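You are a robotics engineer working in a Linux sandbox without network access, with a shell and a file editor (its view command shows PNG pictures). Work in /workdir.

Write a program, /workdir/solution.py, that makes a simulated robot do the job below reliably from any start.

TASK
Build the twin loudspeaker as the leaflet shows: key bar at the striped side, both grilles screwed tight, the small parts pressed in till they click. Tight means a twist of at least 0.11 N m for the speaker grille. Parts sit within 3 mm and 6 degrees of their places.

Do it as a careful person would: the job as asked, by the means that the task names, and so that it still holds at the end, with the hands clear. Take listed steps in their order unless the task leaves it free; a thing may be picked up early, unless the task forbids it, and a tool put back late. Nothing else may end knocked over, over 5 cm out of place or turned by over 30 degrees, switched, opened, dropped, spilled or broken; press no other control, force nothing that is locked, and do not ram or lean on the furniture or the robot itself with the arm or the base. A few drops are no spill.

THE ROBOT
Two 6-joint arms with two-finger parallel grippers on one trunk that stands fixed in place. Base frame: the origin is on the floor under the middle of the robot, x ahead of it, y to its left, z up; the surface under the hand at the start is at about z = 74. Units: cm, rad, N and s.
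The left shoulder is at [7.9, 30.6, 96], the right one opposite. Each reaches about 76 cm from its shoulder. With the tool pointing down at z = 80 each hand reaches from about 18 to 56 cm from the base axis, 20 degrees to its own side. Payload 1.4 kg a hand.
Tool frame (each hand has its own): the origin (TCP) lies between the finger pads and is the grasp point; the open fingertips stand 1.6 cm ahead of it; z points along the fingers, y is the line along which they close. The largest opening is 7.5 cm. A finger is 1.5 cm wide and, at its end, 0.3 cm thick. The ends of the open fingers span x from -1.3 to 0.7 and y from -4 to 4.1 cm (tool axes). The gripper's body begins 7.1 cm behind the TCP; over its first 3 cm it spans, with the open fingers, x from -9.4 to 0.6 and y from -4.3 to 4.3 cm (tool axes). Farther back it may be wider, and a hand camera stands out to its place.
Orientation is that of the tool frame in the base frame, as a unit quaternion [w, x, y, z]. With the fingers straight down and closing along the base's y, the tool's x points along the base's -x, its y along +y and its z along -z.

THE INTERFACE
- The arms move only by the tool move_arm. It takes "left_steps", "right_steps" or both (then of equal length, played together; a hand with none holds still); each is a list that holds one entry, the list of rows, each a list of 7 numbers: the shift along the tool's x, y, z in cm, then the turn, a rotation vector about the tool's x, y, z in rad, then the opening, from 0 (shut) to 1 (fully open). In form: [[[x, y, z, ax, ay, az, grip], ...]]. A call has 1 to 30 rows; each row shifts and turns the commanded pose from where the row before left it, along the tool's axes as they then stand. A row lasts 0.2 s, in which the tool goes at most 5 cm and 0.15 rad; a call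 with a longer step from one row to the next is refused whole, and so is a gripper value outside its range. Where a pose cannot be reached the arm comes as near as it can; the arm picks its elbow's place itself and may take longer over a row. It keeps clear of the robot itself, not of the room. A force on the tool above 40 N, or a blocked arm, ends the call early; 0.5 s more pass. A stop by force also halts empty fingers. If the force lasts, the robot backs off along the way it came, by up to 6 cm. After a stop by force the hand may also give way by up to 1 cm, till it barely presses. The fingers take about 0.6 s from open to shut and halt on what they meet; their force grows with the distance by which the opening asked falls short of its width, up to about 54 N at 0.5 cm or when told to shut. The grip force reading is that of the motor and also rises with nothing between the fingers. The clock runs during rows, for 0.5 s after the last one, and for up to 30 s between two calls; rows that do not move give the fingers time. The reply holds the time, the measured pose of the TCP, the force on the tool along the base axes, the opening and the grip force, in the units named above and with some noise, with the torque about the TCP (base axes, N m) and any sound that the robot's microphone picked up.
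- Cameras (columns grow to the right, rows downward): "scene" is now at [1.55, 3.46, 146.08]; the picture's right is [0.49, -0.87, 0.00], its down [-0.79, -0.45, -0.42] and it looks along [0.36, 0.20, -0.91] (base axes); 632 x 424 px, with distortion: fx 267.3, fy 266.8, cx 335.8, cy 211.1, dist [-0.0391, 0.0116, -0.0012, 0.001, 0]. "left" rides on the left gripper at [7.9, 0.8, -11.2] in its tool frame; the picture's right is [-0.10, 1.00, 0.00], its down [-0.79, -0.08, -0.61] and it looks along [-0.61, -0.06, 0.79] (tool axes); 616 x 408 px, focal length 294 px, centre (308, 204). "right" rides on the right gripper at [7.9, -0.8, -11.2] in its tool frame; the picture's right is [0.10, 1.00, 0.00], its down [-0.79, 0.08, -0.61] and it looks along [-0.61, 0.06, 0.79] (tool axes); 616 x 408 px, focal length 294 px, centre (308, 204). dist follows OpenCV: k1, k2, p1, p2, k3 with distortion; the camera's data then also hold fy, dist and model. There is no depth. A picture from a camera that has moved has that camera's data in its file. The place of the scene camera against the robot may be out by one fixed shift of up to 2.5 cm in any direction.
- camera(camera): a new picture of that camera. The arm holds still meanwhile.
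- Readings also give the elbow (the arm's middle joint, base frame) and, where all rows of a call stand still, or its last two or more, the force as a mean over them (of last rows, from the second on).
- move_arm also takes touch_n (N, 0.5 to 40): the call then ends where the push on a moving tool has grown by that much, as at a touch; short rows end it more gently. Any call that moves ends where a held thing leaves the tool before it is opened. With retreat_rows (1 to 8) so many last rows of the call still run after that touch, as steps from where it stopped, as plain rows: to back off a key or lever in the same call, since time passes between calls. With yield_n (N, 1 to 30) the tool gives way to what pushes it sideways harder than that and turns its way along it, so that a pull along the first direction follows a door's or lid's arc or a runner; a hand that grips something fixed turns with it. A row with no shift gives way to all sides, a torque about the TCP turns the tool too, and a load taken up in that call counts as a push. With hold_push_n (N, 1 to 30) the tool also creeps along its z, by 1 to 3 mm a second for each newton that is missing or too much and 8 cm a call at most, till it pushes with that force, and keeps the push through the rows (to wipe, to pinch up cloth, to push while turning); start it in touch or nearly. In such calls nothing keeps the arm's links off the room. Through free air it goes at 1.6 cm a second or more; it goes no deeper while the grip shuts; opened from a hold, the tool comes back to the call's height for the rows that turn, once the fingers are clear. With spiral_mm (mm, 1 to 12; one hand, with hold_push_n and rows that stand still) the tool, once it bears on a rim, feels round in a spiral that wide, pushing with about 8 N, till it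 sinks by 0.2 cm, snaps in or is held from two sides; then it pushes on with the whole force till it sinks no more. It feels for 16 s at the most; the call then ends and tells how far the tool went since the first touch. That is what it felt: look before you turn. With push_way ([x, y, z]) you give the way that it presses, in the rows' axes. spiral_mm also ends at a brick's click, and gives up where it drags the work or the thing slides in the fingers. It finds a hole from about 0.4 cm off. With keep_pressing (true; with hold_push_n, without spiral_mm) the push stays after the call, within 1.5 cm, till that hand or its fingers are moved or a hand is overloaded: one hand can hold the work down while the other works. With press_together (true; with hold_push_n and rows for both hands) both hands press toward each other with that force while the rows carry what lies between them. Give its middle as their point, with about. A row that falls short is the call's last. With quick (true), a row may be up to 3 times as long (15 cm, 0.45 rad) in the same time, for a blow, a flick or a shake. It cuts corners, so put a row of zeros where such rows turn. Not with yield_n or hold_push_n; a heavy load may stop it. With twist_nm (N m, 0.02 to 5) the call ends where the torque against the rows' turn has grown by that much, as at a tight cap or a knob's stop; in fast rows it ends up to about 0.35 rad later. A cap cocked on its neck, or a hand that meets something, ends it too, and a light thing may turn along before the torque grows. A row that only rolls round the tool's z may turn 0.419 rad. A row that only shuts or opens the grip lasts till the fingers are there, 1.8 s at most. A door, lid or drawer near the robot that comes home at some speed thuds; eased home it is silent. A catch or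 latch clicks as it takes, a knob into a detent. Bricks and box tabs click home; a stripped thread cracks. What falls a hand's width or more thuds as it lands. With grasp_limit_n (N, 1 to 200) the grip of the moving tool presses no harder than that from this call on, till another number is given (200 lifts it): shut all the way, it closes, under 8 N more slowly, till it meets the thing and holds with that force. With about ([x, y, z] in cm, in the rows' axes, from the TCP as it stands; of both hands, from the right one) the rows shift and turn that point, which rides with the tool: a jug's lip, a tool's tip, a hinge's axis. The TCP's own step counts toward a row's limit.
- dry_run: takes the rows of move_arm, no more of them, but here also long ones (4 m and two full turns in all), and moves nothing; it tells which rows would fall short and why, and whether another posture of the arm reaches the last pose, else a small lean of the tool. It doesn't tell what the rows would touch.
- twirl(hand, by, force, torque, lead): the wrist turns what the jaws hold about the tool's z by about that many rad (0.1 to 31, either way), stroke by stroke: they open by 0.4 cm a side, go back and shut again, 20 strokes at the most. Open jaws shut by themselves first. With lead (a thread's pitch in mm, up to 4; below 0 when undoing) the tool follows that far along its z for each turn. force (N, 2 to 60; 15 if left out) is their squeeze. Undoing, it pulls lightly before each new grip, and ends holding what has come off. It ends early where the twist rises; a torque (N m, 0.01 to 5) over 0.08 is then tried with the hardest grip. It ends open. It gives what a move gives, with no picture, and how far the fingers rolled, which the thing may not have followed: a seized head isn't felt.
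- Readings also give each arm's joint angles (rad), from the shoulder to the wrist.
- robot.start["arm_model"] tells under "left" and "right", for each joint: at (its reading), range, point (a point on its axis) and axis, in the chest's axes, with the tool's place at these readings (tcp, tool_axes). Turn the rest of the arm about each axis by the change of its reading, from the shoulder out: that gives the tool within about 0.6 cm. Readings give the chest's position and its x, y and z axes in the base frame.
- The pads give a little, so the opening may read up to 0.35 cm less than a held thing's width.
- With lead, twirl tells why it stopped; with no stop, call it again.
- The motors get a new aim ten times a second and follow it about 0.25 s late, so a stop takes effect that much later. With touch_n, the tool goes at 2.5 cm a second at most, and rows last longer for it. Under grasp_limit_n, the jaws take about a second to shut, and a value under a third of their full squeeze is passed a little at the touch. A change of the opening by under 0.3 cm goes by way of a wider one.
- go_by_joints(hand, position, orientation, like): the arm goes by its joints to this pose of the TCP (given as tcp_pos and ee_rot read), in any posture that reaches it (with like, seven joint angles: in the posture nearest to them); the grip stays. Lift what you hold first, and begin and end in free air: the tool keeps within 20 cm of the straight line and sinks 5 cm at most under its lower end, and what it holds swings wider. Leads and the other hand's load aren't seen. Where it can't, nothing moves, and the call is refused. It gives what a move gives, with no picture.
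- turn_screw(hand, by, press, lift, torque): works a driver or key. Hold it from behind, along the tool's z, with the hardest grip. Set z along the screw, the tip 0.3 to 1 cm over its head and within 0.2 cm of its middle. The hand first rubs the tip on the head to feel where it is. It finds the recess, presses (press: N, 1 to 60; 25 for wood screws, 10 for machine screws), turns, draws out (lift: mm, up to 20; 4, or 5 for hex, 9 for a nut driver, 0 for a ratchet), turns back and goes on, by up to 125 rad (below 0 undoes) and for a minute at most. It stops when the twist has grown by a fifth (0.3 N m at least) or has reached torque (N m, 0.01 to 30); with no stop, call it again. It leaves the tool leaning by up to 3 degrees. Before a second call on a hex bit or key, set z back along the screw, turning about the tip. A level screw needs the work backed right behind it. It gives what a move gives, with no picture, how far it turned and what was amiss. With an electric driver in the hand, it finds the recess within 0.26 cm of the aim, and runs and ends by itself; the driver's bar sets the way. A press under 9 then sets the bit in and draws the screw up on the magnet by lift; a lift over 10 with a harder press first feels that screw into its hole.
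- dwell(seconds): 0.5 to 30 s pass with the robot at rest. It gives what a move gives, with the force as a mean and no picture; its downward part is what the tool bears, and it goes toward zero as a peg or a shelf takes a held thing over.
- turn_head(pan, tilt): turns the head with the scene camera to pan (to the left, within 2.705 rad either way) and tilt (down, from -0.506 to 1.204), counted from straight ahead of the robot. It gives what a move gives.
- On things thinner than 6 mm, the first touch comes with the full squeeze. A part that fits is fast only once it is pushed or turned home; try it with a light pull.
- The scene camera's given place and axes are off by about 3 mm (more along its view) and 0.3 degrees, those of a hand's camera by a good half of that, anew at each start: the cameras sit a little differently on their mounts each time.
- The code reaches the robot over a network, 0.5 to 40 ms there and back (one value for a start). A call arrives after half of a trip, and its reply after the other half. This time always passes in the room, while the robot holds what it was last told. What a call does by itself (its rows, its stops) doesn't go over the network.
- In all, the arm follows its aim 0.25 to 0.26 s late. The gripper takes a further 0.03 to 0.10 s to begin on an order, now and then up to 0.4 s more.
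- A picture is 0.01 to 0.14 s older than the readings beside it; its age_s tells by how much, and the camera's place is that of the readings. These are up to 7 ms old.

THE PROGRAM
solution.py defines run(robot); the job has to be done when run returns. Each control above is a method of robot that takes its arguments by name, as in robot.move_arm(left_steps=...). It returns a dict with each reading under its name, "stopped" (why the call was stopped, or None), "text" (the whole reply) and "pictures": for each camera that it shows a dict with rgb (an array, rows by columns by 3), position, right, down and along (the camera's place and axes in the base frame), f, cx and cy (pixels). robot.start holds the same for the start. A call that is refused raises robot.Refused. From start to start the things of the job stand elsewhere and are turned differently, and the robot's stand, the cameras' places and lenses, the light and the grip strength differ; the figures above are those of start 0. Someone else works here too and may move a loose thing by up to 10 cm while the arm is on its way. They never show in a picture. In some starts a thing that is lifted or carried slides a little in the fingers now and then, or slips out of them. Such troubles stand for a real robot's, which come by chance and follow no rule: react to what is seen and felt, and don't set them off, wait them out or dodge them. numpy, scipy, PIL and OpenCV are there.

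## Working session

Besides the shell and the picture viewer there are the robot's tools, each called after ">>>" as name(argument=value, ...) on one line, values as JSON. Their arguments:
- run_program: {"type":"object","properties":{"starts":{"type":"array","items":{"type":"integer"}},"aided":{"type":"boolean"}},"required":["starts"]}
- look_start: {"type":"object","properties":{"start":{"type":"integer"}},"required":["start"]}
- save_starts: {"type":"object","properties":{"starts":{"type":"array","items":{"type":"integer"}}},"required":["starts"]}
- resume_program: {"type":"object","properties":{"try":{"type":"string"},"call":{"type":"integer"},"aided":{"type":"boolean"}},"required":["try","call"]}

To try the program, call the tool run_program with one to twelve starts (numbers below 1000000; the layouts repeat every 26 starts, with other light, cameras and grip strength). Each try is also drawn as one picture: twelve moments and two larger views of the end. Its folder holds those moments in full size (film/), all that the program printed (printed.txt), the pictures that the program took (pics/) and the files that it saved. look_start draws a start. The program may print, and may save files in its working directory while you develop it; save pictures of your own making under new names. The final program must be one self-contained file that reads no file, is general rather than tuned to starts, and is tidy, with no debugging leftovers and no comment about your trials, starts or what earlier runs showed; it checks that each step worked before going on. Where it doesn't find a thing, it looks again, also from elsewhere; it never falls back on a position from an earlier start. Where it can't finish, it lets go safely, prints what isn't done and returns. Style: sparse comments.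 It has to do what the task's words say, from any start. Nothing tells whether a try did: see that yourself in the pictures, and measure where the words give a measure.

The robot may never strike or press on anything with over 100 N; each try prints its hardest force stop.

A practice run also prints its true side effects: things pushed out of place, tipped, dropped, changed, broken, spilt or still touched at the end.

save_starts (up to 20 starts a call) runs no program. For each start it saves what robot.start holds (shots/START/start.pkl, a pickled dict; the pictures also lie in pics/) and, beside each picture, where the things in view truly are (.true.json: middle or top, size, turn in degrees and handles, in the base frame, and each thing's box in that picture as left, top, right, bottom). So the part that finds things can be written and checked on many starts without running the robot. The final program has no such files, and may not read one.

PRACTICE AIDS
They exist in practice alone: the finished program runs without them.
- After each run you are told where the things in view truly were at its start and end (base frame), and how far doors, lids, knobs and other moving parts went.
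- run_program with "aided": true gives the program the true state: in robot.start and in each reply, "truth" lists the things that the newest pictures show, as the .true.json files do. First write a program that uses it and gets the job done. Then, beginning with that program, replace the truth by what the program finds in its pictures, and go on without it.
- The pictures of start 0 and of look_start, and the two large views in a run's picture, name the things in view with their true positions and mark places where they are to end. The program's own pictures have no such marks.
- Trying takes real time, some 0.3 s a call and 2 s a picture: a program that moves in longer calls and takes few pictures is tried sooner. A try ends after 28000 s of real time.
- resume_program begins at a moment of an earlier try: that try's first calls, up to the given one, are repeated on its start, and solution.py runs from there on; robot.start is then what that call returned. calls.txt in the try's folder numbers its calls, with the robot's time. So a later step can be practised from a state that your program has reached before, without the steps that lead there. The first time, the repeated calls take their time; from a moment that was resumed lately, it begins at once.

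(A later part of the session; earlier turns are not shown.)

```bash
cd /workdir; wc -l src/*.py dev/*.py; cat mk.sh; cat src/a_geom.py src/f_arm.py
```

```text
   151 src/a_geom.py
   339 src/b_track.py
    60 src/c_hand.py
   189 src/d_parts.py
    71 src/e_belief.py
   284 src/f_arm.py
    96 src/g_things.py
   173 src/h_find.py
   155 src/i_sight.py
   273 src/j_motion.py
   272 src/k_plan.py
   343 src/l_handle.py
   196 src/m_job.py
    80 dev/base0.py
    75 dev/dbg.py
    12 dev/t1.py
    14 dev/t2.py
     8 dev/t3.py
    37 dev/t4.py
    25 dev/t5.py
    62 dev/t_collect.py
    22 dev/t_servo.py
    17 dev/t_survey.py
  2954 total
#!/bin/bash
# concatenate src (+ an optional dev file that overrides run) into solution.py
cat src/*.py "$@" > solution.py; python -m py_compile solution.py
import numpy as np
import cv2
from scipy import ndimage
from scipy.optimize import least_squares, linear_sum_assignment
from scipy.spatial.transform import Rotation

PI = np.pi
SIDES = {"left": -1, "right": 1}
DOWN = np.diag([-1.0, 1.0, -1.0])
UP = np.array([0.0, 0.0, 1.0])
TABLE = 74.0


# ---------------------------------------------------------------- geometry

def rx(a):
    c, s = np.cos(a), np.sin(a)
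    return np.array([[1, 0, 0], [0, c, -s], [0, s, c]])


def ry(a):
    c, s = np.cos(a), np.sin(a)
    return np.array([[c, 0, s], [0, 1, 0], [-s, 0, c]])


def rz(a):
    c, s = np.cos(a), np.sin(a)
    return np.array([[c, -s, 0], [s, c, 0], [0, 0, 1]])


def rotm(v):
    return cv2.Rodrigues(np.asarray(v, float))[0]


def rotv(R):
    return Rotation.from_matrix(R).as_rotvec()


def wrap(a, period=2 * PI):
    return (a + period / 2) % period - period / 2


def norm(v, axis=-1):
    return np.linalg.norm(v, axis=axis)


def unit(v):
    v = np.asarray(v, float)
    return v / np.maximum(norm(v), 1e-9)[..., None]


def skew(v):
    return np.array([[0, -v[2], v[1]], [v[2], 0, -v[0]], [-v[1], v[0], 0]])


class Pose:
    def __init__(self, p=(0, 0, 0), R=None):
        self.p = np.array(p, float)
        self.R = np.eye(3) if R is None else np.array(R, float)

    def __matmul__(self, o):
        return Pose(self.p + self.R @ o.p, self.R @ o.R)

    def __call__(self, pts):
        return np.asarray(pts, float) @ self.R.T + self.p

    @property
    def inv(self):
        return Pose(-self.R.T @ self.p, self.R.T)

    @property
    def yaw(self):
        return np.arctan2(self.R[1, 0] - self.R[0, 1], self.R[0, 0] + self.R[1, 1])

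    @property
    def tilt(self):
        return np.arccos(np.clip(self.R[2, 2], -1, 1))

    def shifted(self, d):
        return Pose(self.p + d, self.R)

    def nudged(self, x):
        """Shift by x[:3] and turn by x[3:] about its own origin, both in the parent's axes."""
        return Pose(self.p + x[:3], rotm(x[3:]) @ self.R)

    def minus(self, o):
        return np.r_[self.p - o.p, rotv(self.R @ o.R.T)]


def flat(x, y, yaw=0.0, z=TABLE):
    return Pose([x, y, z], rz(yaw))


# ---------------------------------------------------------------- kinematics

Q_LO = np.array([-2.583, -1.536, 0.035, -1.536, 0.035, -2.059])
Q_HI = np.array([3.019, 2.059, 3.054, 1.536, 3.107, 2.059])
WRIST_TCP = np.array([4.4, 0.0, 16.63])
UPPER, FORE, BEND = 26.4, np.hypot(6, 24.5), np.arctan2(6, 24.5)


def shoulder(side):
    return np.array([6.0, -30.0 * SIDES[side], 96.0])


def chain(side, q):
    """Joint points, joint axes and the tool's pose."""
    s = SIDES[side]
    A = rz(s * q[0])
    p1 = shoulder(side)
    p2 = p1 + 2 * A[:, 0]
    p3 = p2 + UPPER * (A @ ry(q[1]))[:, 2]
    p4 = p3 + A @ ry(q[1] + q[2]) @ [-6, 0, 24.5]
    B = A @ ry(q[1] + q[2] + q[3])
    w = p4 + 7.4 * B[:, 2]
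    R = B @ rx(s * (q[4] - PI / 2)) @ rz(s * q[5])
    axes = [s * UP, A[:, 1], A[:, 1], A[:, 1], s * B[:, 0], s * R[:, 2]]
    return np.array([p1, p2, p3, p4, w, w]), np.array(axes), Pose(w + R @ WRIST_TCP, R)


def fk(side, q):
    return chain(side, q)[2]


def jacobian(side, q):
    pts, axes, tool = chain(side, q)
    return np.vstack([np.cross(axes, tool.p - pts).T, axes.T])


def ik(side, pose):
    s = SIDES[side]
    w = pose.p - pose.R @ WRIST_TCP - shoulder(side)
    a = np.arctan2(w[1], w[0])
    M = rz(-a) @ pose.R
    pitch = np.arctan2(M[0, 2], M[2, 2]) % (2 * PI)
    r, z = np.hypot(w[0], w[1]) - 2 - 7.4 * np.sin(pitch), w[2] - 7.4 * np.cos(pitch)
    c = (r * r + z * z - UPPER ** 2 - FORE ** 2) / (2 * UPPER * FORE)
    if abs(c) > 1:
        return None
    e = np.arccos(c)
    q2 = np.arctan2(r, z) - np.arctan2(FORE * np.sin(e), UPPER + FORE * c)
    return np.array([s * a, q2, e + BEND, pitch - q2 - e - BEND,
                     PI / 2 + s * np.arcsin(np.clip(-M[1, 2], -1, 1)), s * np.arctan2(M[1, 0], M[1, 1])])


def cam_mount(side):
    s = SIDES[side]
    along = unit([-0.609, 0.06 * s, 0.791])
    right = np.array([0.0975 * s, 0.995, 0.0])
    right = unit(right - along * (along @ right))
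    return Pose([7.92, -0.75 * s, -11.22], np.c_[right, np.cross(along, right), along])


# ---------------------------------------------------------------- an arm

MOUNT, ZERO, GIVE, STAND, SLACK, WANDER = slice(0, 6), slice(6, 12), slice(12, 18), slice(18, 23), slice(23, 29), slice(29, 35)
WANDER_SIGMA = np.radians([0.07, 0.07, 0.1, 0.12, 0.08, 0.12])
BACKLASH = np.radians([0.125, 0.01, 0.01, 0.02, 0.05, 0.03])
STIFFNESS = np.array([80.0, 80, 80, 10, 10, 10])
SMOOTH = [1, 3, 4]


class Trouble(Exception):
    """A step can't be done as planned."""


class Lost(Exception):
    """A thing isn't where it was thought to be."""


class Arm:
    """Tracks the aim that the robot holds, and models where the hand truly is for a joint reading."""

    def __init__(self, robot, side, belief):
        self.robot, self.side, self.belief = robot, side, belief
        self.at = belief.block(np.r_[0.15, 0.15, 0.18, [0.0025] * 3, [0.04] * 6, 0, 0.003, 0.004, 0.012, 0.012, 0.012,
                                     [0.3] * 3, 0.015, 0.02, 0.35 * BACKLASH, WANDER_SIGMA])
        self.x[SLACK], self.x[GIVE] = BACKLASH, [0, 0.002, 0.002, 0.011, 0.011, 0.011]
        self.q, self.slack, self.bias, self.drag, self.load = None, np.zeros(6), np.zeros(6), np.zeros(6), 0.0
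        self.grip, self.held, self.hold, self.told, self.adrift, self.clicks = 1.0, None, None, [], True, 0
        self.note(robot.start)
        self.aim = self.q.copy()
        self.body, self.room = body_points(side)

    @property
    def x(self):
        return self.belief.x[self.at]

    @property
    def mount(self):
        return cam_mount(self.side).nudged(self.x[MOUNT])

    @property
    def tool(self):
        return self.model(self.q)[0]

    pose = tool

    def errors(self):
        return self.belief.rows((self.at, self.model(self.q)[1]))

    def points(self, width=None, load=None):
        """Points of the hand, and of a load in the tool's frame, with the room that each needs."""
        more = finger_points(self.width if width is None else width)
        if load is not None:
            more = np.r_[more, load]
        return np.r_[self.body, more], np.r_[self.room, np.zeros(len(more))]

    def doubt(self):
        return np.sqrt(np.linalg.eigvalsh(self.belief.spread(self.errors()[:3]))[-1])

    def torques(self, q):
        pts, axes, tool = chain(self.side, q)
        spots = [(pts[1] + pts[2]) / 2, (pts[2] + pts[3]) / 2, (pts[3] + pts[4]) / 2,
                 tool([-4.4, 0, -15]), tool([-4, 0, -9]), tool.p]
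        mass = np.triu(np.ones((6, 6)), -1) * [1.3, 1.0, 0.45, 0.4, 0.7, self.load]
        lever = mass @ spots - mass.sum(1)[:, None] * pts
        return 0.0981 * (lever[:, 0] * axes[:, 1] - lever[:, 1] * axes[:, 0])

    def stand(self):
        x, p = self.x[STAND], shoulder(self.side)
        return Pose(p + x[:3], rotm([x[3], x[4], 0])) @ Pose(-p)

    def bent(self, q):
        x = self.x
        return x[ZERO] + x[GIVE] * self.torques(q) - x[SLACK] * self.slack + x[WANDER]

    def model(self, q):
        """The tool's true pose, and how it changes with the arm's errors."""
        pts, axes, tool = chain(self.side, q + self.bent(q))
        J = np.vstack([np.cross(axes, tool.p - pts).T, axes.T])
        A = np.c_[np.zeros((6, 6)), J, J * self.torques(q), carried(pts[0], tool.p)[:, :5], -J * self.slack, J]
        return self.stand() @ tool, A

    def joints(self, pose, margin=0.03):
        """The readings at which the tool truly has this pose, or None."""
        true = ik(self.side, self.stand().inv @ pose)
        if true is None:
            return None
        q = true - self.bent(true - self.x[ZERO])
        return q if np.all(q > Q_LO + margin) and np.all(q < Q_HI - margin) and q[2] > BEND + 0.1 + 2 * margin else None

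    def note(self, reply):
        q = np.delete(reply[self.side + "_joint angles"], 2)
        self.read = Pose(reply[self.side + "_tcp_pos"],
                         Rotation.from_quat(np.roll(reply[self.side + "_ee_rot"], -1)).as_matrix())
        J = jacobian(self.side, q)
        noise = np.diag(np.square([8, 8, 8, 0.7, 0.7, 0.7]))
        self.moved(q + J.T @ np.linalg.solve(J @ J.T + noise, self.read.minus(fk(self.side, q))))
        self.width, self.force = reply[self.side + "_gripper_width"], np.array(reply[self.side + "_force"])
        self.reply, self.twist = reply, reply[self.side + "_ft_torque"][2]
        sounds = " ".join(line for line in reply["text"].split("\n") if line.startswith("heard"))
        self.clicks += "snap" in sounds or "click" in sounds

    def moved(self, q):
        if self.q is not None:
            step = q - self.q
            self.slack = np.clip(self.slack + step / BACKLASH, -1, 1)
            at = slice(self.at.start + WANDER.start, self.at.stop)
            self.belief.fade(at, np.exp(-norm(step) / 0.5 - 0.03 * min(norm(step) / 0.005, 1)), WANDER_SIGMA)
        self.q = q

    def view(self, pic=None):
        """A picture of the hand's camera, placed as the model has it."""
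        view = View(pic or self.robot.camera(camera=self.side)["pictures"][self.side])
        nominal = cam_mount(self.side)
        self.told.append((self.read.inv @ view.told).minus(nominal))
        read = view.told @ nominal.nudged(np.median(self.told, 0)).inv
        J = jacobian(self.side, self.q)
        self.moved(self.q + J.T @ np.linalg.solve(J @ J.T + np.eye(6) * 0.01, read.minus(fk(self.side, self.q))))
        view.blind, view.owner = gripper_mask(view, self.mount, self.width), self
        self.place_camera(view)
        return view

    def place_camera(self, view):
        tool, A = self.model(self.q)
        view.cam = tool @ self.mount
        A = carried(tool.p, view.cam.p) @ A
        A[:, MOUNT] = np.kron(np.eye(2), tool.R)
        view.errors = self.at, A

    def find_fingers(self, view):
        """Learn how the camera sits on the hand from where it sees the fingers."""
        blind, view.blind, view.cam = view.blind, np.zeros_like(view.blind), self.mount
        view.blind[284:] = True
        G = self.belief.rows((slice(self.at.start, self.at.start + 6), -carried(view.cam.p, np.zeros(3))))
        S = self.belief.spread(G) + np.diag(np.square([0.015, 0.008, 0.015, 0.001, 0.001, 0.001]))
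        fit = seek(view, finger_shape(self.width), Pose(), np.linalg.inv(S), 11, reaches=(4, 3, 2, 1.5, 1.5))
        if fit.match > 0.6:
            self.belief.learn(G, S, fit.pose.minus(Pose()), fit.info)
        view.blind = gripper_mask(view, self.mount, self.width)
        self.place_camera(view)
        return fit.match > 0.6

    def friction(self, q):
        """How far each joint trails its aim."""
        t = np.abs(self.torques(q))
        return np.radians([0.15, 0.1 + 0.068 * t[1], 0.07 + 0.045 * t[2], 0.22 + 0.1 * t[3], 0.3, 0.24]) * (1 + self.drag)

    def spring(self, q, force, point):
        """How far each joint's aim must lie ahead for a point of the tool to exert a force."""
        pts, axes, tool = chain(self.side, q + self.bent(q))
        return np.cross(axes, tool(point) - pts) @ force / 100 / STIFFNESS

    def neutral(self, q):
        """The aim at which the joints rest at q without help from their friction."""
        if self.held is None:
            return q + self.bias
        return q + self.bias + self.spring(q, 9.81 * self.load * UP, self.held.local(self.held.kind.centre))

    def row(self, a, b, grip):
        step = a.inv @ b
        return [*map(float, step.p), *map(float, rotv(step.R)), float(grip)]

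    def send(self, rows, **options):
        """Play rows. Tells whether the robot's aim has followed them all."""
        self.note(self.robot.move_arm(**{self.side + "_steps": [rows]}, **options))
        short = self.reply["stopped"] or "out of reach" in self.reply["text"]
        if short:
            self.aim = self.q.copy()
            self.adrift |= "is now the measured one" not in self.reply["text"]
        if self.held and self.width < max(self.hold.width - 0.6, 0.6 * self.hold.width):
            raise Lost(self.unload(None))
        return not short

    def unload(self, host):
        thing, self.held, self.hold, self.load = self.held, None, None, 0.0
        thing.attach(host)
        return thing

    def play(self, path, speed=1.0, rest=0, **options):
        """Lead the aim through joint positions. Tells whether it got to the last one."""
        path = [np.clip(q, np.maximum(Q_LO + 0.01, [-9, -9, BEND + 0.08, -9, -9, -9]), Q_HI - 0.01) for q in path]
        rows, pose = [], fk(self.side, self.aim)
        for a, b in zip([self.aim] + path, path):
            v = jacobian(self.side, (a + b) / 2) @ (b - a)
            n = int(max(norm(v[:3]) / 4.9, norm(v[3:]) / 0.147) / speed) + 1
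            while True:
                poses = [pose] + [fk(self.side, a + (b - a) * (i + 1) / n) for i in range(n)]
                leg = np.array([self.row(p, r, self.grip) for p, r in zip(poses, poses[1:])])
                if norm(leg[:, :3]).max() < 4.95 * speed and norm(leg[:, 3:6]).max() < 0.149:
                    break
                n += 1
            rows, pose = rows + leg.tolist(), poses[-1]
        rows += [self.row(pose, pose, self.grip)] * rest
        if not all(self.send(rows[i:i + 30], **options) for i in range(0, len(rows), 30)):
            return False
        self.aim = path[-1]
        return True

    def resync(self, q):
        """In free air: give the robot its aim anew. The rows' sum drifts, and some stops leave it unknown."""
        pose = fk(self.side, q)
        try:
            self.note(self.robot.go_by_joints(hand=self.side, position=pose.p.tolist(), like=np.insert(q, 2, 0).tolist(),
                                              orientation=np.roll(Rotation.from_matrix(pose.R).as_quat(), 1).tolist()))
        except self.robot.Refused:
            return
        self.aim, self.adrift = q, bool(self.reply["stopped"])

    def lead(self, path, **options):
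        """Like play, for readings to be reached: the aim runs ahead of them by the joints' friction."""
        aims, way = [], np.clip((self.aim - self.neutral(self.q)) / self.friction(self.q), -1, 1)
        for a, b in zip([self.q] + path, path):
            way = np.clip(way + (b - a) / np.radians(0.1), -1, 1) * (np.abs(b - a) > np.radians(0.03))
            aims.append(self.neutral(b) + way * self.friction(b))
        return self.play(aims, **options)

    def line(self, goal, start=None, step=1.5):
        """Readings along a straight way of the tool, or None."""
        start = start or self.tool
        d = goal.minus(start)
        n = int(max(norm(d[:3]) / step, norm(d[3:]) / 0.14)) + 1
        path = [self.joints(start.nudged(d * (i + 1) / n), 0.0) for i in range(n)]
        return None if any(q is None for q in path) else path

    def poised(self, step):
        """The aim at which the joints are about to take this step, and the others rest."""
        lag, way = self.aim - self.neutral(self.q), np.sign(step)
        play = self.friction(self.q)
        return self.neutral(self.q) + np.where(step == 0, 0.3 * np.clip(lag, -play, play), way * np.clip(lag * way, play, 2.5 * play))

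    def leverage(self, q, point):
        tool, A = self.model(q)
        return carried(tool.p, tool(point)) @ A[:, ZERO]

    def settle(self, goal, within, tries=8, point=(0, 0, 0), turn=0.012):
        """Creep till a point of the tool is within so much of its place. Small errors are left to the wrist."""
        weight = 1 / np.r_[np.zeros(3) + within, np.zeros(3) + turn]
        for left in range(tries, -1, -1):
            miss = np.r_[goal(point) - self.tool(point), goal.minus(self.tool)[3:]] * weight
            if np.abs(miss).max() < 1 or not left:
                break
            step, before = self.fewest_joints(self.leverage(self.q, point) * weight[:, None], miss), self.q
            if not self.play([self.poised(step) + step]):
                raise Trouble("the %s arm was stopped" % self.side)
            way, play = np.sign(step), self.friction(self.q)
            more = np.clip((self.aim - self.neutral(self.q)) / play - way, -0.6, 0.6) * ((self.q - before) * way > 0.002)
            self.bias = np.clip(self.bias + 0.08 * more * play, -0.5 * play, 0.5 * play)
            self.drag = np.clip(self.drag + 0.12 * more * way, -0.4, 0.8)
        return np.abs(miss).max()

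    @staticmethod
    def fewest_joints(J, miss):
        """The step that removes most of the miss, given that each joint that moves lands a little off."""
        scatter = norm(J, 0) * np.radians([0.09, 0.12, 0.3, 0.13, 0.12, 0.12])
        best = np.inf, None
        for n in range(1, 64):
            use = np.array([n >> j & 1 for j in range(6)], bool)
            step = np.zeros(6)
            step[use] = np.linalg.solve(J[:, use].T @ J[:, use] + np.eye(use.sum()) / 0.04 ** 2, J[:, use].T @ miss)
            cost = norm(miss - J @ step) ** 2 + 0.5 * (scatter[use] ** 2).sum()
            if cost < best[0]:
                best = cost, step
        return best[1]

    def glide(self, shift, point):
        """A short straight move of a point of the tool. The elbow, which sticks and jerks, stays out of it."""
        n = int(norm(shift) / 0.3) + 1
        steps = np.zeros((n + 1, 6))
        for i in range(n):
            steps[i + 1] = steps[i]
            steps[i + 1, SMOOTH] += np.linalg.solve(self.leverage(self.q + steps[i], point)[:3, SMOOTH], shift / n)
        steps *= np.abs(steps[-1]) > np.radians(0.06)
        return self.play(list(self.poised(steps[-1]) + steps))

    def bear(self, force, point):
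        """In touch with something: press straight down on it with so many newtons."""
        ahead = self.spring(self.q, -force * UP, point)
        aim = self.neutral(self.q) + ahead + 0.5 * np.clip(ahead, -self.friction(self.q), self.friction(self.q))
        return self.play(list(np.linspace(self.aim, aim, 5)[1:]), rest=1)

    def set_grip(self, width, rest=1, **options):
        self.grip = float(np.clip(width / OPEN, 0, 1))
        return self.send([[0.0] * 6 + [self.grip]] * rest, **options)
```

```bash
cd /workdir; cat src/k_plan.py
```

```text
# ---------------------------------------------------------------- choosing grips and places

TURNS = (0, 0.3, -0.3, 0.6, -0.6, 0.9, -0.9, 1.2, -1.2, 1.5, -1.5, 1.85, -1.85)
PITCHES = (0.17, 0.0, 0.32, -0.2, 0.46, 0.58, 0.7, 0.8, 0.9, -0.4, -0.55)
FAR_PITCHES = (0.7, 0.8, 0.88, 0.94, 0.98, 1.01, 1.04, 1.07, 1.1, 1.13)


class Seat:
    """Where a part belongs on its host, how deep it goes in and how much play it has there.
    press, for a part that clicks in, is the height at which fingertips push it home and how far apart.
    thread is how much further down a part screws."""

    def __init__(self, name, on, at, depth, play, press=None, thread=0.0):
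        self.name, self.on, self.local = name, on, Pose(at)
        self.depth, self.play, self.press, self.thread, self.thing = depth, play, press, thread, None
        self.short = 0.45 * depth if press else 0.05 if thread else 0.6

    @property
    def host(self):
        return self.on.thing if isinstance(self.on, Seat) else self.on

    @property
    def pose(self):
        return self.host.pose @ self.local


class Grip:
    """A way to hold a thing: the tool's pose and the middle of the grip, in the thing's frame.
    The open hand may come at it askew, and leave it to the pads to turn it square."""

    def __init__(self, arm, tool, point, width, cost, askew=Pose()):
        self.arm, self.tool, self.point, self.width, self.cost = arm, tool, np.array(point, float), width, cost
        self.strain, self.opening, self.askew = cost, None, askew

    @property
    def onset(self):
        return self.askew @ self.tool


class Place:
    """Where a held thing is to go, how far short of it the fingers let it come, and how wide they may open there."""

    def __init__(self, pose, cost, short, opening):
        self.pose, self.cost, self.short, self.opening = pose, cost, short, opening


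def heading(R):
    return np.arctan2(-R[0, 1], R[1, 1])


def pitch_of(R):
    return np.arctan2(-R[2, 0], -R[2, 2])


class Planner(Motion):
    @staticmethod
    def strain(arm, pose):
        """What it costs to work with the tool at this pose; infinite if it can't be done."""
        q = arm.joints(pose, 0.04)
        if q is None or arm.joints(pose.shifted(3 * UP), 0.01) is None:
            return np.inf
        margin = np.minimum(q - Q_LO, Q_HI - q)
        pitch = pitch_of(pose.R)
        return 4 * np.maximum(0.2 - margin, 0).sum() + 2 * max(0.65 + BEND - q[2], 0) + 0.12 * abs(q[5]) \
            + 0.3 * abs(q[4] - PI / 2) + abs(pitch - 0.15) + 2 * max(pitch - 0.5, 0) + max(-pitch, 0)

    def hand_gap(self, arm, pose, width, obstacles, table=True):
        pts, room = arm.points(width)
        gap = self.clearance(pose(pts), room, obstacles, 1.5, False)
        return min(gap, (pose(pts)[:, 2] - room).min() - TABLE + 0.2) if table else gap

    def grips(self, thing):
        """All grips that an arm can reach, the best first. Whether they are free is left to vet."""
        pose, out = thing.pose, []
        for rank, (point, closing, width, reach) in enumerate(thing.kind.grips):
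            spot, any_way = pose(point), closing is None and abs(pose.R[2, 2]) > 0.97
            for arm in self.arms:
                azimuth, far = bearing(arm, spot)
                if any_way:
                    ways = [rz(azimuth + turn)[:, 1] for turn in TURNS]
                else:
                    y = unit(np.cross(UP, pose.R[:, 2])) if closing is None else pose.R @ rz(closing)[:, 0]
                    ways = [y, -y] if abs(y[2]) < 0.75 else []
                for y in ways * int(far < 77):
                    z = unit(y * y[2] - UP)
                    square = np.c_[np.cross(y, z), y, z]
                    off, styles = wrap(azimuth - heading(square)), [(0, 0, 0, reach, PITCHES, 0.1 * rank)]
                    if far > 60 and abs(off) < (0.1 if any_way else 1.6):
                        spare = 0.07 * width if closing is None else np.ptp(pose(thing.kind.hull) @ square[:, 0]) / 2 - 0.7
                        styles += [(skew, roll, share * spare, 1.42, FAR_PITCHES, 1 + 5 * abs(skew) + 6 * abs(roll) + share)
                                   for skew in {0, np.clip(off, -0.3, 0.3), np.clip(off, -0.6, 0.6)} for share in (0, 0.5, 1)
                                   for roll in (0, 0.2, -0.2, 0.4, -0.4)[:5 if far > 69 else 1]]
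                    for skew, roll, back, out_by, pitches, penalty in styles:
                        middle = spot + back * square[:, 0]
                        for pitch in pitches:
                            R = square @ ry(-pitch)
                            askew = Pose(spot, rz(skew) @ rotm(roll * R[:, 2])) @ Pose(-spot)
                            tool = Pose(middle - R @ [0.05 + 0.25 * np.sin(pitch) * (out_by == reach), 0, out_by], R)
                            tool.p[2] += max(TABLE + 0.14 - tool(finger_points(width))[:, 2].min(), 0)
                            cost = self.strain(arm, askew @ tool) + penalty + thing.kind.mass * 1.5 * norm((middle - thing.centre)[:2])
                            if cost < np.inf:
                                out.append(Grip(arm, pose.inv @ tool, pose.inv(middle), width, cost, pose.inv @ askew @ pose))
        return sorted(out, key=lambda g: g.cost)

    def vet(self, thing, grip, obstacles):
        """Find how wide the fingers may open on their way to a grip."""
        for rise in np.arange(0, 0.4, 0.05):
            lifted = grip.tool.shifted(rise * thing.pose.R[2])
            if thing.shape.distance(lifted(finger_points(grip.width + 0.5))).min() > 0.1:
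                break
        else:
            return False
        arm, tool = grip.arm, thing.pose @ grip.askew @ lifted
        span = grip.width + norm(rotv(grip.askew.R)) * thing.kind.radius * 1.4
        for penalty, extra in ((0, 1.8), (0.2, 1.2), (0.7, 0.7), (1.5, 0.4)):
            opening = min(span + extra, OPEN)
            gap = min(self.hand_gap(arm, tool.shifted(h * UP), w, obstacles)
                      for h, w in ((0, opening), (0, grip.width), (1.5, opening), (3, opening)))
            if gap > 0.2 and thing.shape.distance(thing.pose.inv(tool(finger_points(opening)))).min() > 0.09:
                view = self.hiding(tool.shifted(2 * UP)(arm.mount.p), thing.centre, thing)
                grip.tool, grip.opening = lifted, opening
                grip.cost += penalty + 2 * max(0.3 - gap, 0) + 3 * view + max(0.8 - opening + span, 0)
                return True
        return False

    def hiding(self, eye, point, but=None):
        """The share of a spot that things hide from eye."""
        rim = point + circle(0, 0, 0.8, 0, 6)
        return np.any([t.shape.hides(t.pose.inv(rim), t.pose.inv(eye), 0.1) for t in self.things
                       if t is not but and norm(t.centre - point) < 18 + t.kind.radius] + [np.zeros(6)], 0).mean()

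    def place(self, grip, pose, obstacles, short=0.0, limit=np.inf):
        """Whether the grip can bring its thing to within short above this pose."""
        arm, tool = grip.arm, pose @ grip.tool
        if limit <= 0 or not -0.7 < pitch_of(tool.R) < 1.2 or abs(tool.R[2, 1]) > 0.75:
            return None
        cost = self.strain(arm, tool) + 2 * abs(tool.R[2, 1])
        rise = 0.0
        while rise <= short and cost + rise < limit:
            gap = self.hand_gap(arm, tool.shifted(rise * UP), grip.width, obstacles)
            for penalty, extra in ((0, 1.0), (0.4, 0.5)) * int(gap > 0.04):
                opening = min(grip.width + extra, OPEN)
                if all(self.hand_gap(arm, tool.shifted((rise + h) * UP), opening, obstacles) > (0.12 if h else 0.04) for h in (0, 0.5, 2)):
                    return Place(pose, cost + penalty + rise, rise, opening)
            rise += max(0.06, 0.05 - gap)
        return None

    def placing(self, grip, kind, pose, obstacles, short=0.1, limit=np.inf):
        """The best place among those that the thing's symmetry makes alike, or None."""
        y = grip.tool.R[:, 1]
        if kind.period:
            turns = np.arange(0, 6.28, kind.period)
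        elif abs(pose.R[2, 2]) > 0.97:
            turns = (bearing(grip.arm, pose.p)[0] - heading(pose.R @ grip.tool.R) + np.array(TURNS)) * np.sign(pose.R[2, 2])
        else:
            turns = np.arctan2(pose.R[2, 1], pose.R[2, 0]) - np.arctan2(y[1], y[0]) + np.array([PI / 2, -PI / 2])
        best = None
        for turn in turns:
            found = self.place(grip, pose @ Pose(R=rz(turn)), obstacles, short, limit)
            if found and found.cost < limit:
                best, limit = found, found.cost
        return best

    def offers(self, thing, obstacles):
        """The free grips, about the best first, without those that a round thing makes alike."""
        given = []
        for grip in self.grips(thing):
            key = grip.arm, round(pitch_of(thing.pose.R @ grip.tool.R), 2)
            if given.count(key) < 3 and self.vet(thing, grip, obstacles):
                if not thing.kind.period and abs(thing.pose.R[2, 2]) > 0.97:
                    given += [key] * (3 if grip.cost < grip.strain + 0.1 else 1)
                given += [key] * int(grip.strain > 3)
                yield grip

    def choose(self, thing, pose, short=0.1, offers=None, obstacles=None):
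        """The cheapest way to bring a thing to a pose in one move: cost, grip and place."""
        obstacles, best = obstacles or self.obstacles(thing), (np.inf, None, None)
        for grip in offers or self.offers(thing, obstacles):
            if grip.strain > best[0]:
                break
            cost = grip.cost + 0.2 * (grip.arm not in self.unparked)
            place = self.placing(grip, thing.kind, pose, obstacles, short, best[0] - cost)
            if place:
                best = cost + place.cost, grip, place
        return best

    def room_at(self, points, but, keep_off=None):
        """How far each point of the table is from everything on it, and from the case if it stood at keep_off."""
        P = np.c_[points, np.full(len(points), TABLE + 0.3)]
        out = np.minimum(self.inland(P), P[:, 0] - 19)
        if keep_off is not None:
            out = np.minimum(out, norm(np.maximum(np.abs(keep_off.inv(P)[:, :2]) - [11.3, 5.8], 0)) - 0.7)
        for t in self.things:
            if t is not but and t.parent is None:
                lo, hi, Q = t.kind.hull.min(0)[:2], t.kind.hull.max(0)[:2], t.pose.inv(P)[:, :2]
                gap = norm(Q - np.clip(Q, lo, hi)) if t.name in LARGE else norm((P - t.centre)[:, :2]) - t.kind.radius
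                out = np.minimum(out, gap - 1.0 * (t.name in ("case", "leaflet")))
        return out

    def spots(self, thing, toward, keep_off=None):
        """Free spots of the table within easy reach as cost, place and turn (None for any), the best first."""
        grid = np.stack(np.meshgrid(np.arange(22, 58, 2.0), np.arange(-56, 57, 2.0)), -1).reshape(-1, 2)
        far = np.array([norm(grid - shoulder(arm.side)[:2]) for arm in toward]).min(0)
        grid, far = grid[(far < 56) & (far > 24)], far[(far < 56) & (far > 24)]
        cost = 0.12 * np.maximum(far - 43, 0) + 0.1 * np.maximum(30 - far, 0) + 0.02 * norm(grid - thing.centre[:2])
        if thing.name in SMALL:
            room = self.room_at(grid, thing, keep_off) - thing.kind.radius
            out = [(c + 0.25 * max(5.5 - r, 0), p, None) for c, p, r in zip(cost, grid, room) if r > 1.5]
        else:
            plan = np.array([(x, y, 0) for x in np.linspace(-11, 11, 11) for y in np.linspace(-5.5, 5.5, 6)])
            out = []
            for yaw in np.arange(12) * PI / 12:
                room = self.room_at((grid[:, None] + (plan @ rz(yaw).T)[:, :2]).reshape(-1, 2), thing, keep_off)
                out += [(c + 0.5 * max(3 - r, 0), p, yaw) for c, p, r in zip(cost, grid, room.reshape(len(grid), -1).min(1)) if r > 1.0]
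        return sorted(out, key=lambda o: o[0])

    def staging(self, thing, seat=None, keep_off=None):
        """The cheapest way to put a thing down elsewhere, from where it goes well to its seat: cost, grip and place."""
        kind, here, obstacles = thing.kind, thing.local, self.obstacles(thing)
        offers = list(self.offers(thing, obstacles))
        toward = [min(self.arms, key=lambda a: bearing(a, seat.pose.p)[1])] if seat else self.arms
        spots, options = [], []
        for cost, spot, yaw in self.spots(thing, toward, keep_off) + self.spots(thing, self.arms, keep_off):
            reached = any(bearing(arm, np.r_[spot, 0])[1] < 60 for arm in {g.arm for g in offers})
            if reached and len(spots) < 6 and all(norm(spot - p) > 9 or yaw != y for _, p, y in spots):
                spots.append((cost, spot, yaw))
        for cost, spot, yaw in spots * bool(offers):
            for R in kind.rests[:1] if here.tilt < 0.1 else kind.rests:
                level = abs(R[2, 2]) > 0.999
                for turn in np.arange(0, kind.period + 0.01 if level else 6.28, PI / 6) if yaw is None else (yaw, yaw + PI):
                    pose = kind.resting(*spot, rz(turn) @ R)
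                    first, grip, place = self.choose(thing, pose, 0.1, offers, obstacles)
                    if grip and (norm(pose.p - here.p) > 5 or norm(place.pose.minus(here)[3:]) > 0.4):
                        options.append((first + cost, grip, place))
        best = np.inf, None, None
        for cost, grip, place in sorted(options, key=lambda o: o[0])[:40]:
            if cost + 0.5 < best[0]:
                thing.local = place.pose
                onward = self.choose(thing, seat.pose, seat.short)[0] if seat else np.inf
                thing.local = here
                best = min(best, (cost + min(onward, 7 * bool(seat) + 2 * place.pose.tilt), grip, place), key=lambda o: o[0])
        return best

    def bench_spots(self, case):
        """Poses for the case in good reach of the arms, with what stands in their way, the best first."""
        out, pose = [], case.pose
        others = [t for t in self.things if t is not case and t.parent is None]
        skins = [t.pose(t.kind.skin if t.name in LARGE else t.kind.centre[None]) for t in others]
        marks = np.array([(*p, 0) for p in COLLARS + POSTS])
        corners = np.array([(x, y, 0) for x in (-11.3, 11.3) for y in (-5.8, 5.8)])
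        bases = np.array([shoulder(side)[:2] for side in SIDES])
        P = np.concatenate(skins)
        starts = np.cumsum([0] + [len(s) for s in skins])[:-1]
        size = np.array([0 if t.name in LARGE else t.kind.radius for t in others])
        fixed = np.array([t.name in ("rack", "leaflet") for t in others])
        dear = np.array([9.0 if t.name == "baffle" else 4.0 if t.kind.size < 3.5 else 2.5 for t in others])
        poses = [flat(x, y, pose.yaw + turn) for x in np.arange(24, 48, 2.0) for y in np.arange(-24, 25, 2.0)
                 for turn in np.radians(np.arange(-90, 91, 15))]
        for at in poses + [pose]:
            far = norm(at(marks)[:, None, :2] - bases)
            if far[:2].min(1).max() > 45.5 or far.min() < 24 or self.inland(at(corners)).min() < 0.5 or at(corners)[:, 0].min() < 19:
                continue
            gap = np.minimum.reduceat(norm(np.maximum(np.abs(at.inv(P)[:, :2]) - [11.3, 5.8], 0)), starts) - size
            blocked = (gap < 1.2) & (at is not pose)
            if not (blocked & fixed).any():
                cost = dear[blocked].sum() + 0.6 * (np.maximum(3.5 - gap, 0) * ~blocked * ~fixed).sum() \
                    + 0.2 * np.maximum(far.max(0) - 48, 0).sum() + 1.5 * (at is not pose) + 0.5 * abs(wrap(at.yaw - pose.yaw)) \
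                    + 0.5 * max(far[:2].min(1).max() - 42, 0)
                out.append((cost, at, [t for t, b in zip(others, blocked) if b]))
        return sorted(out, key=lambda o: o[0])
```

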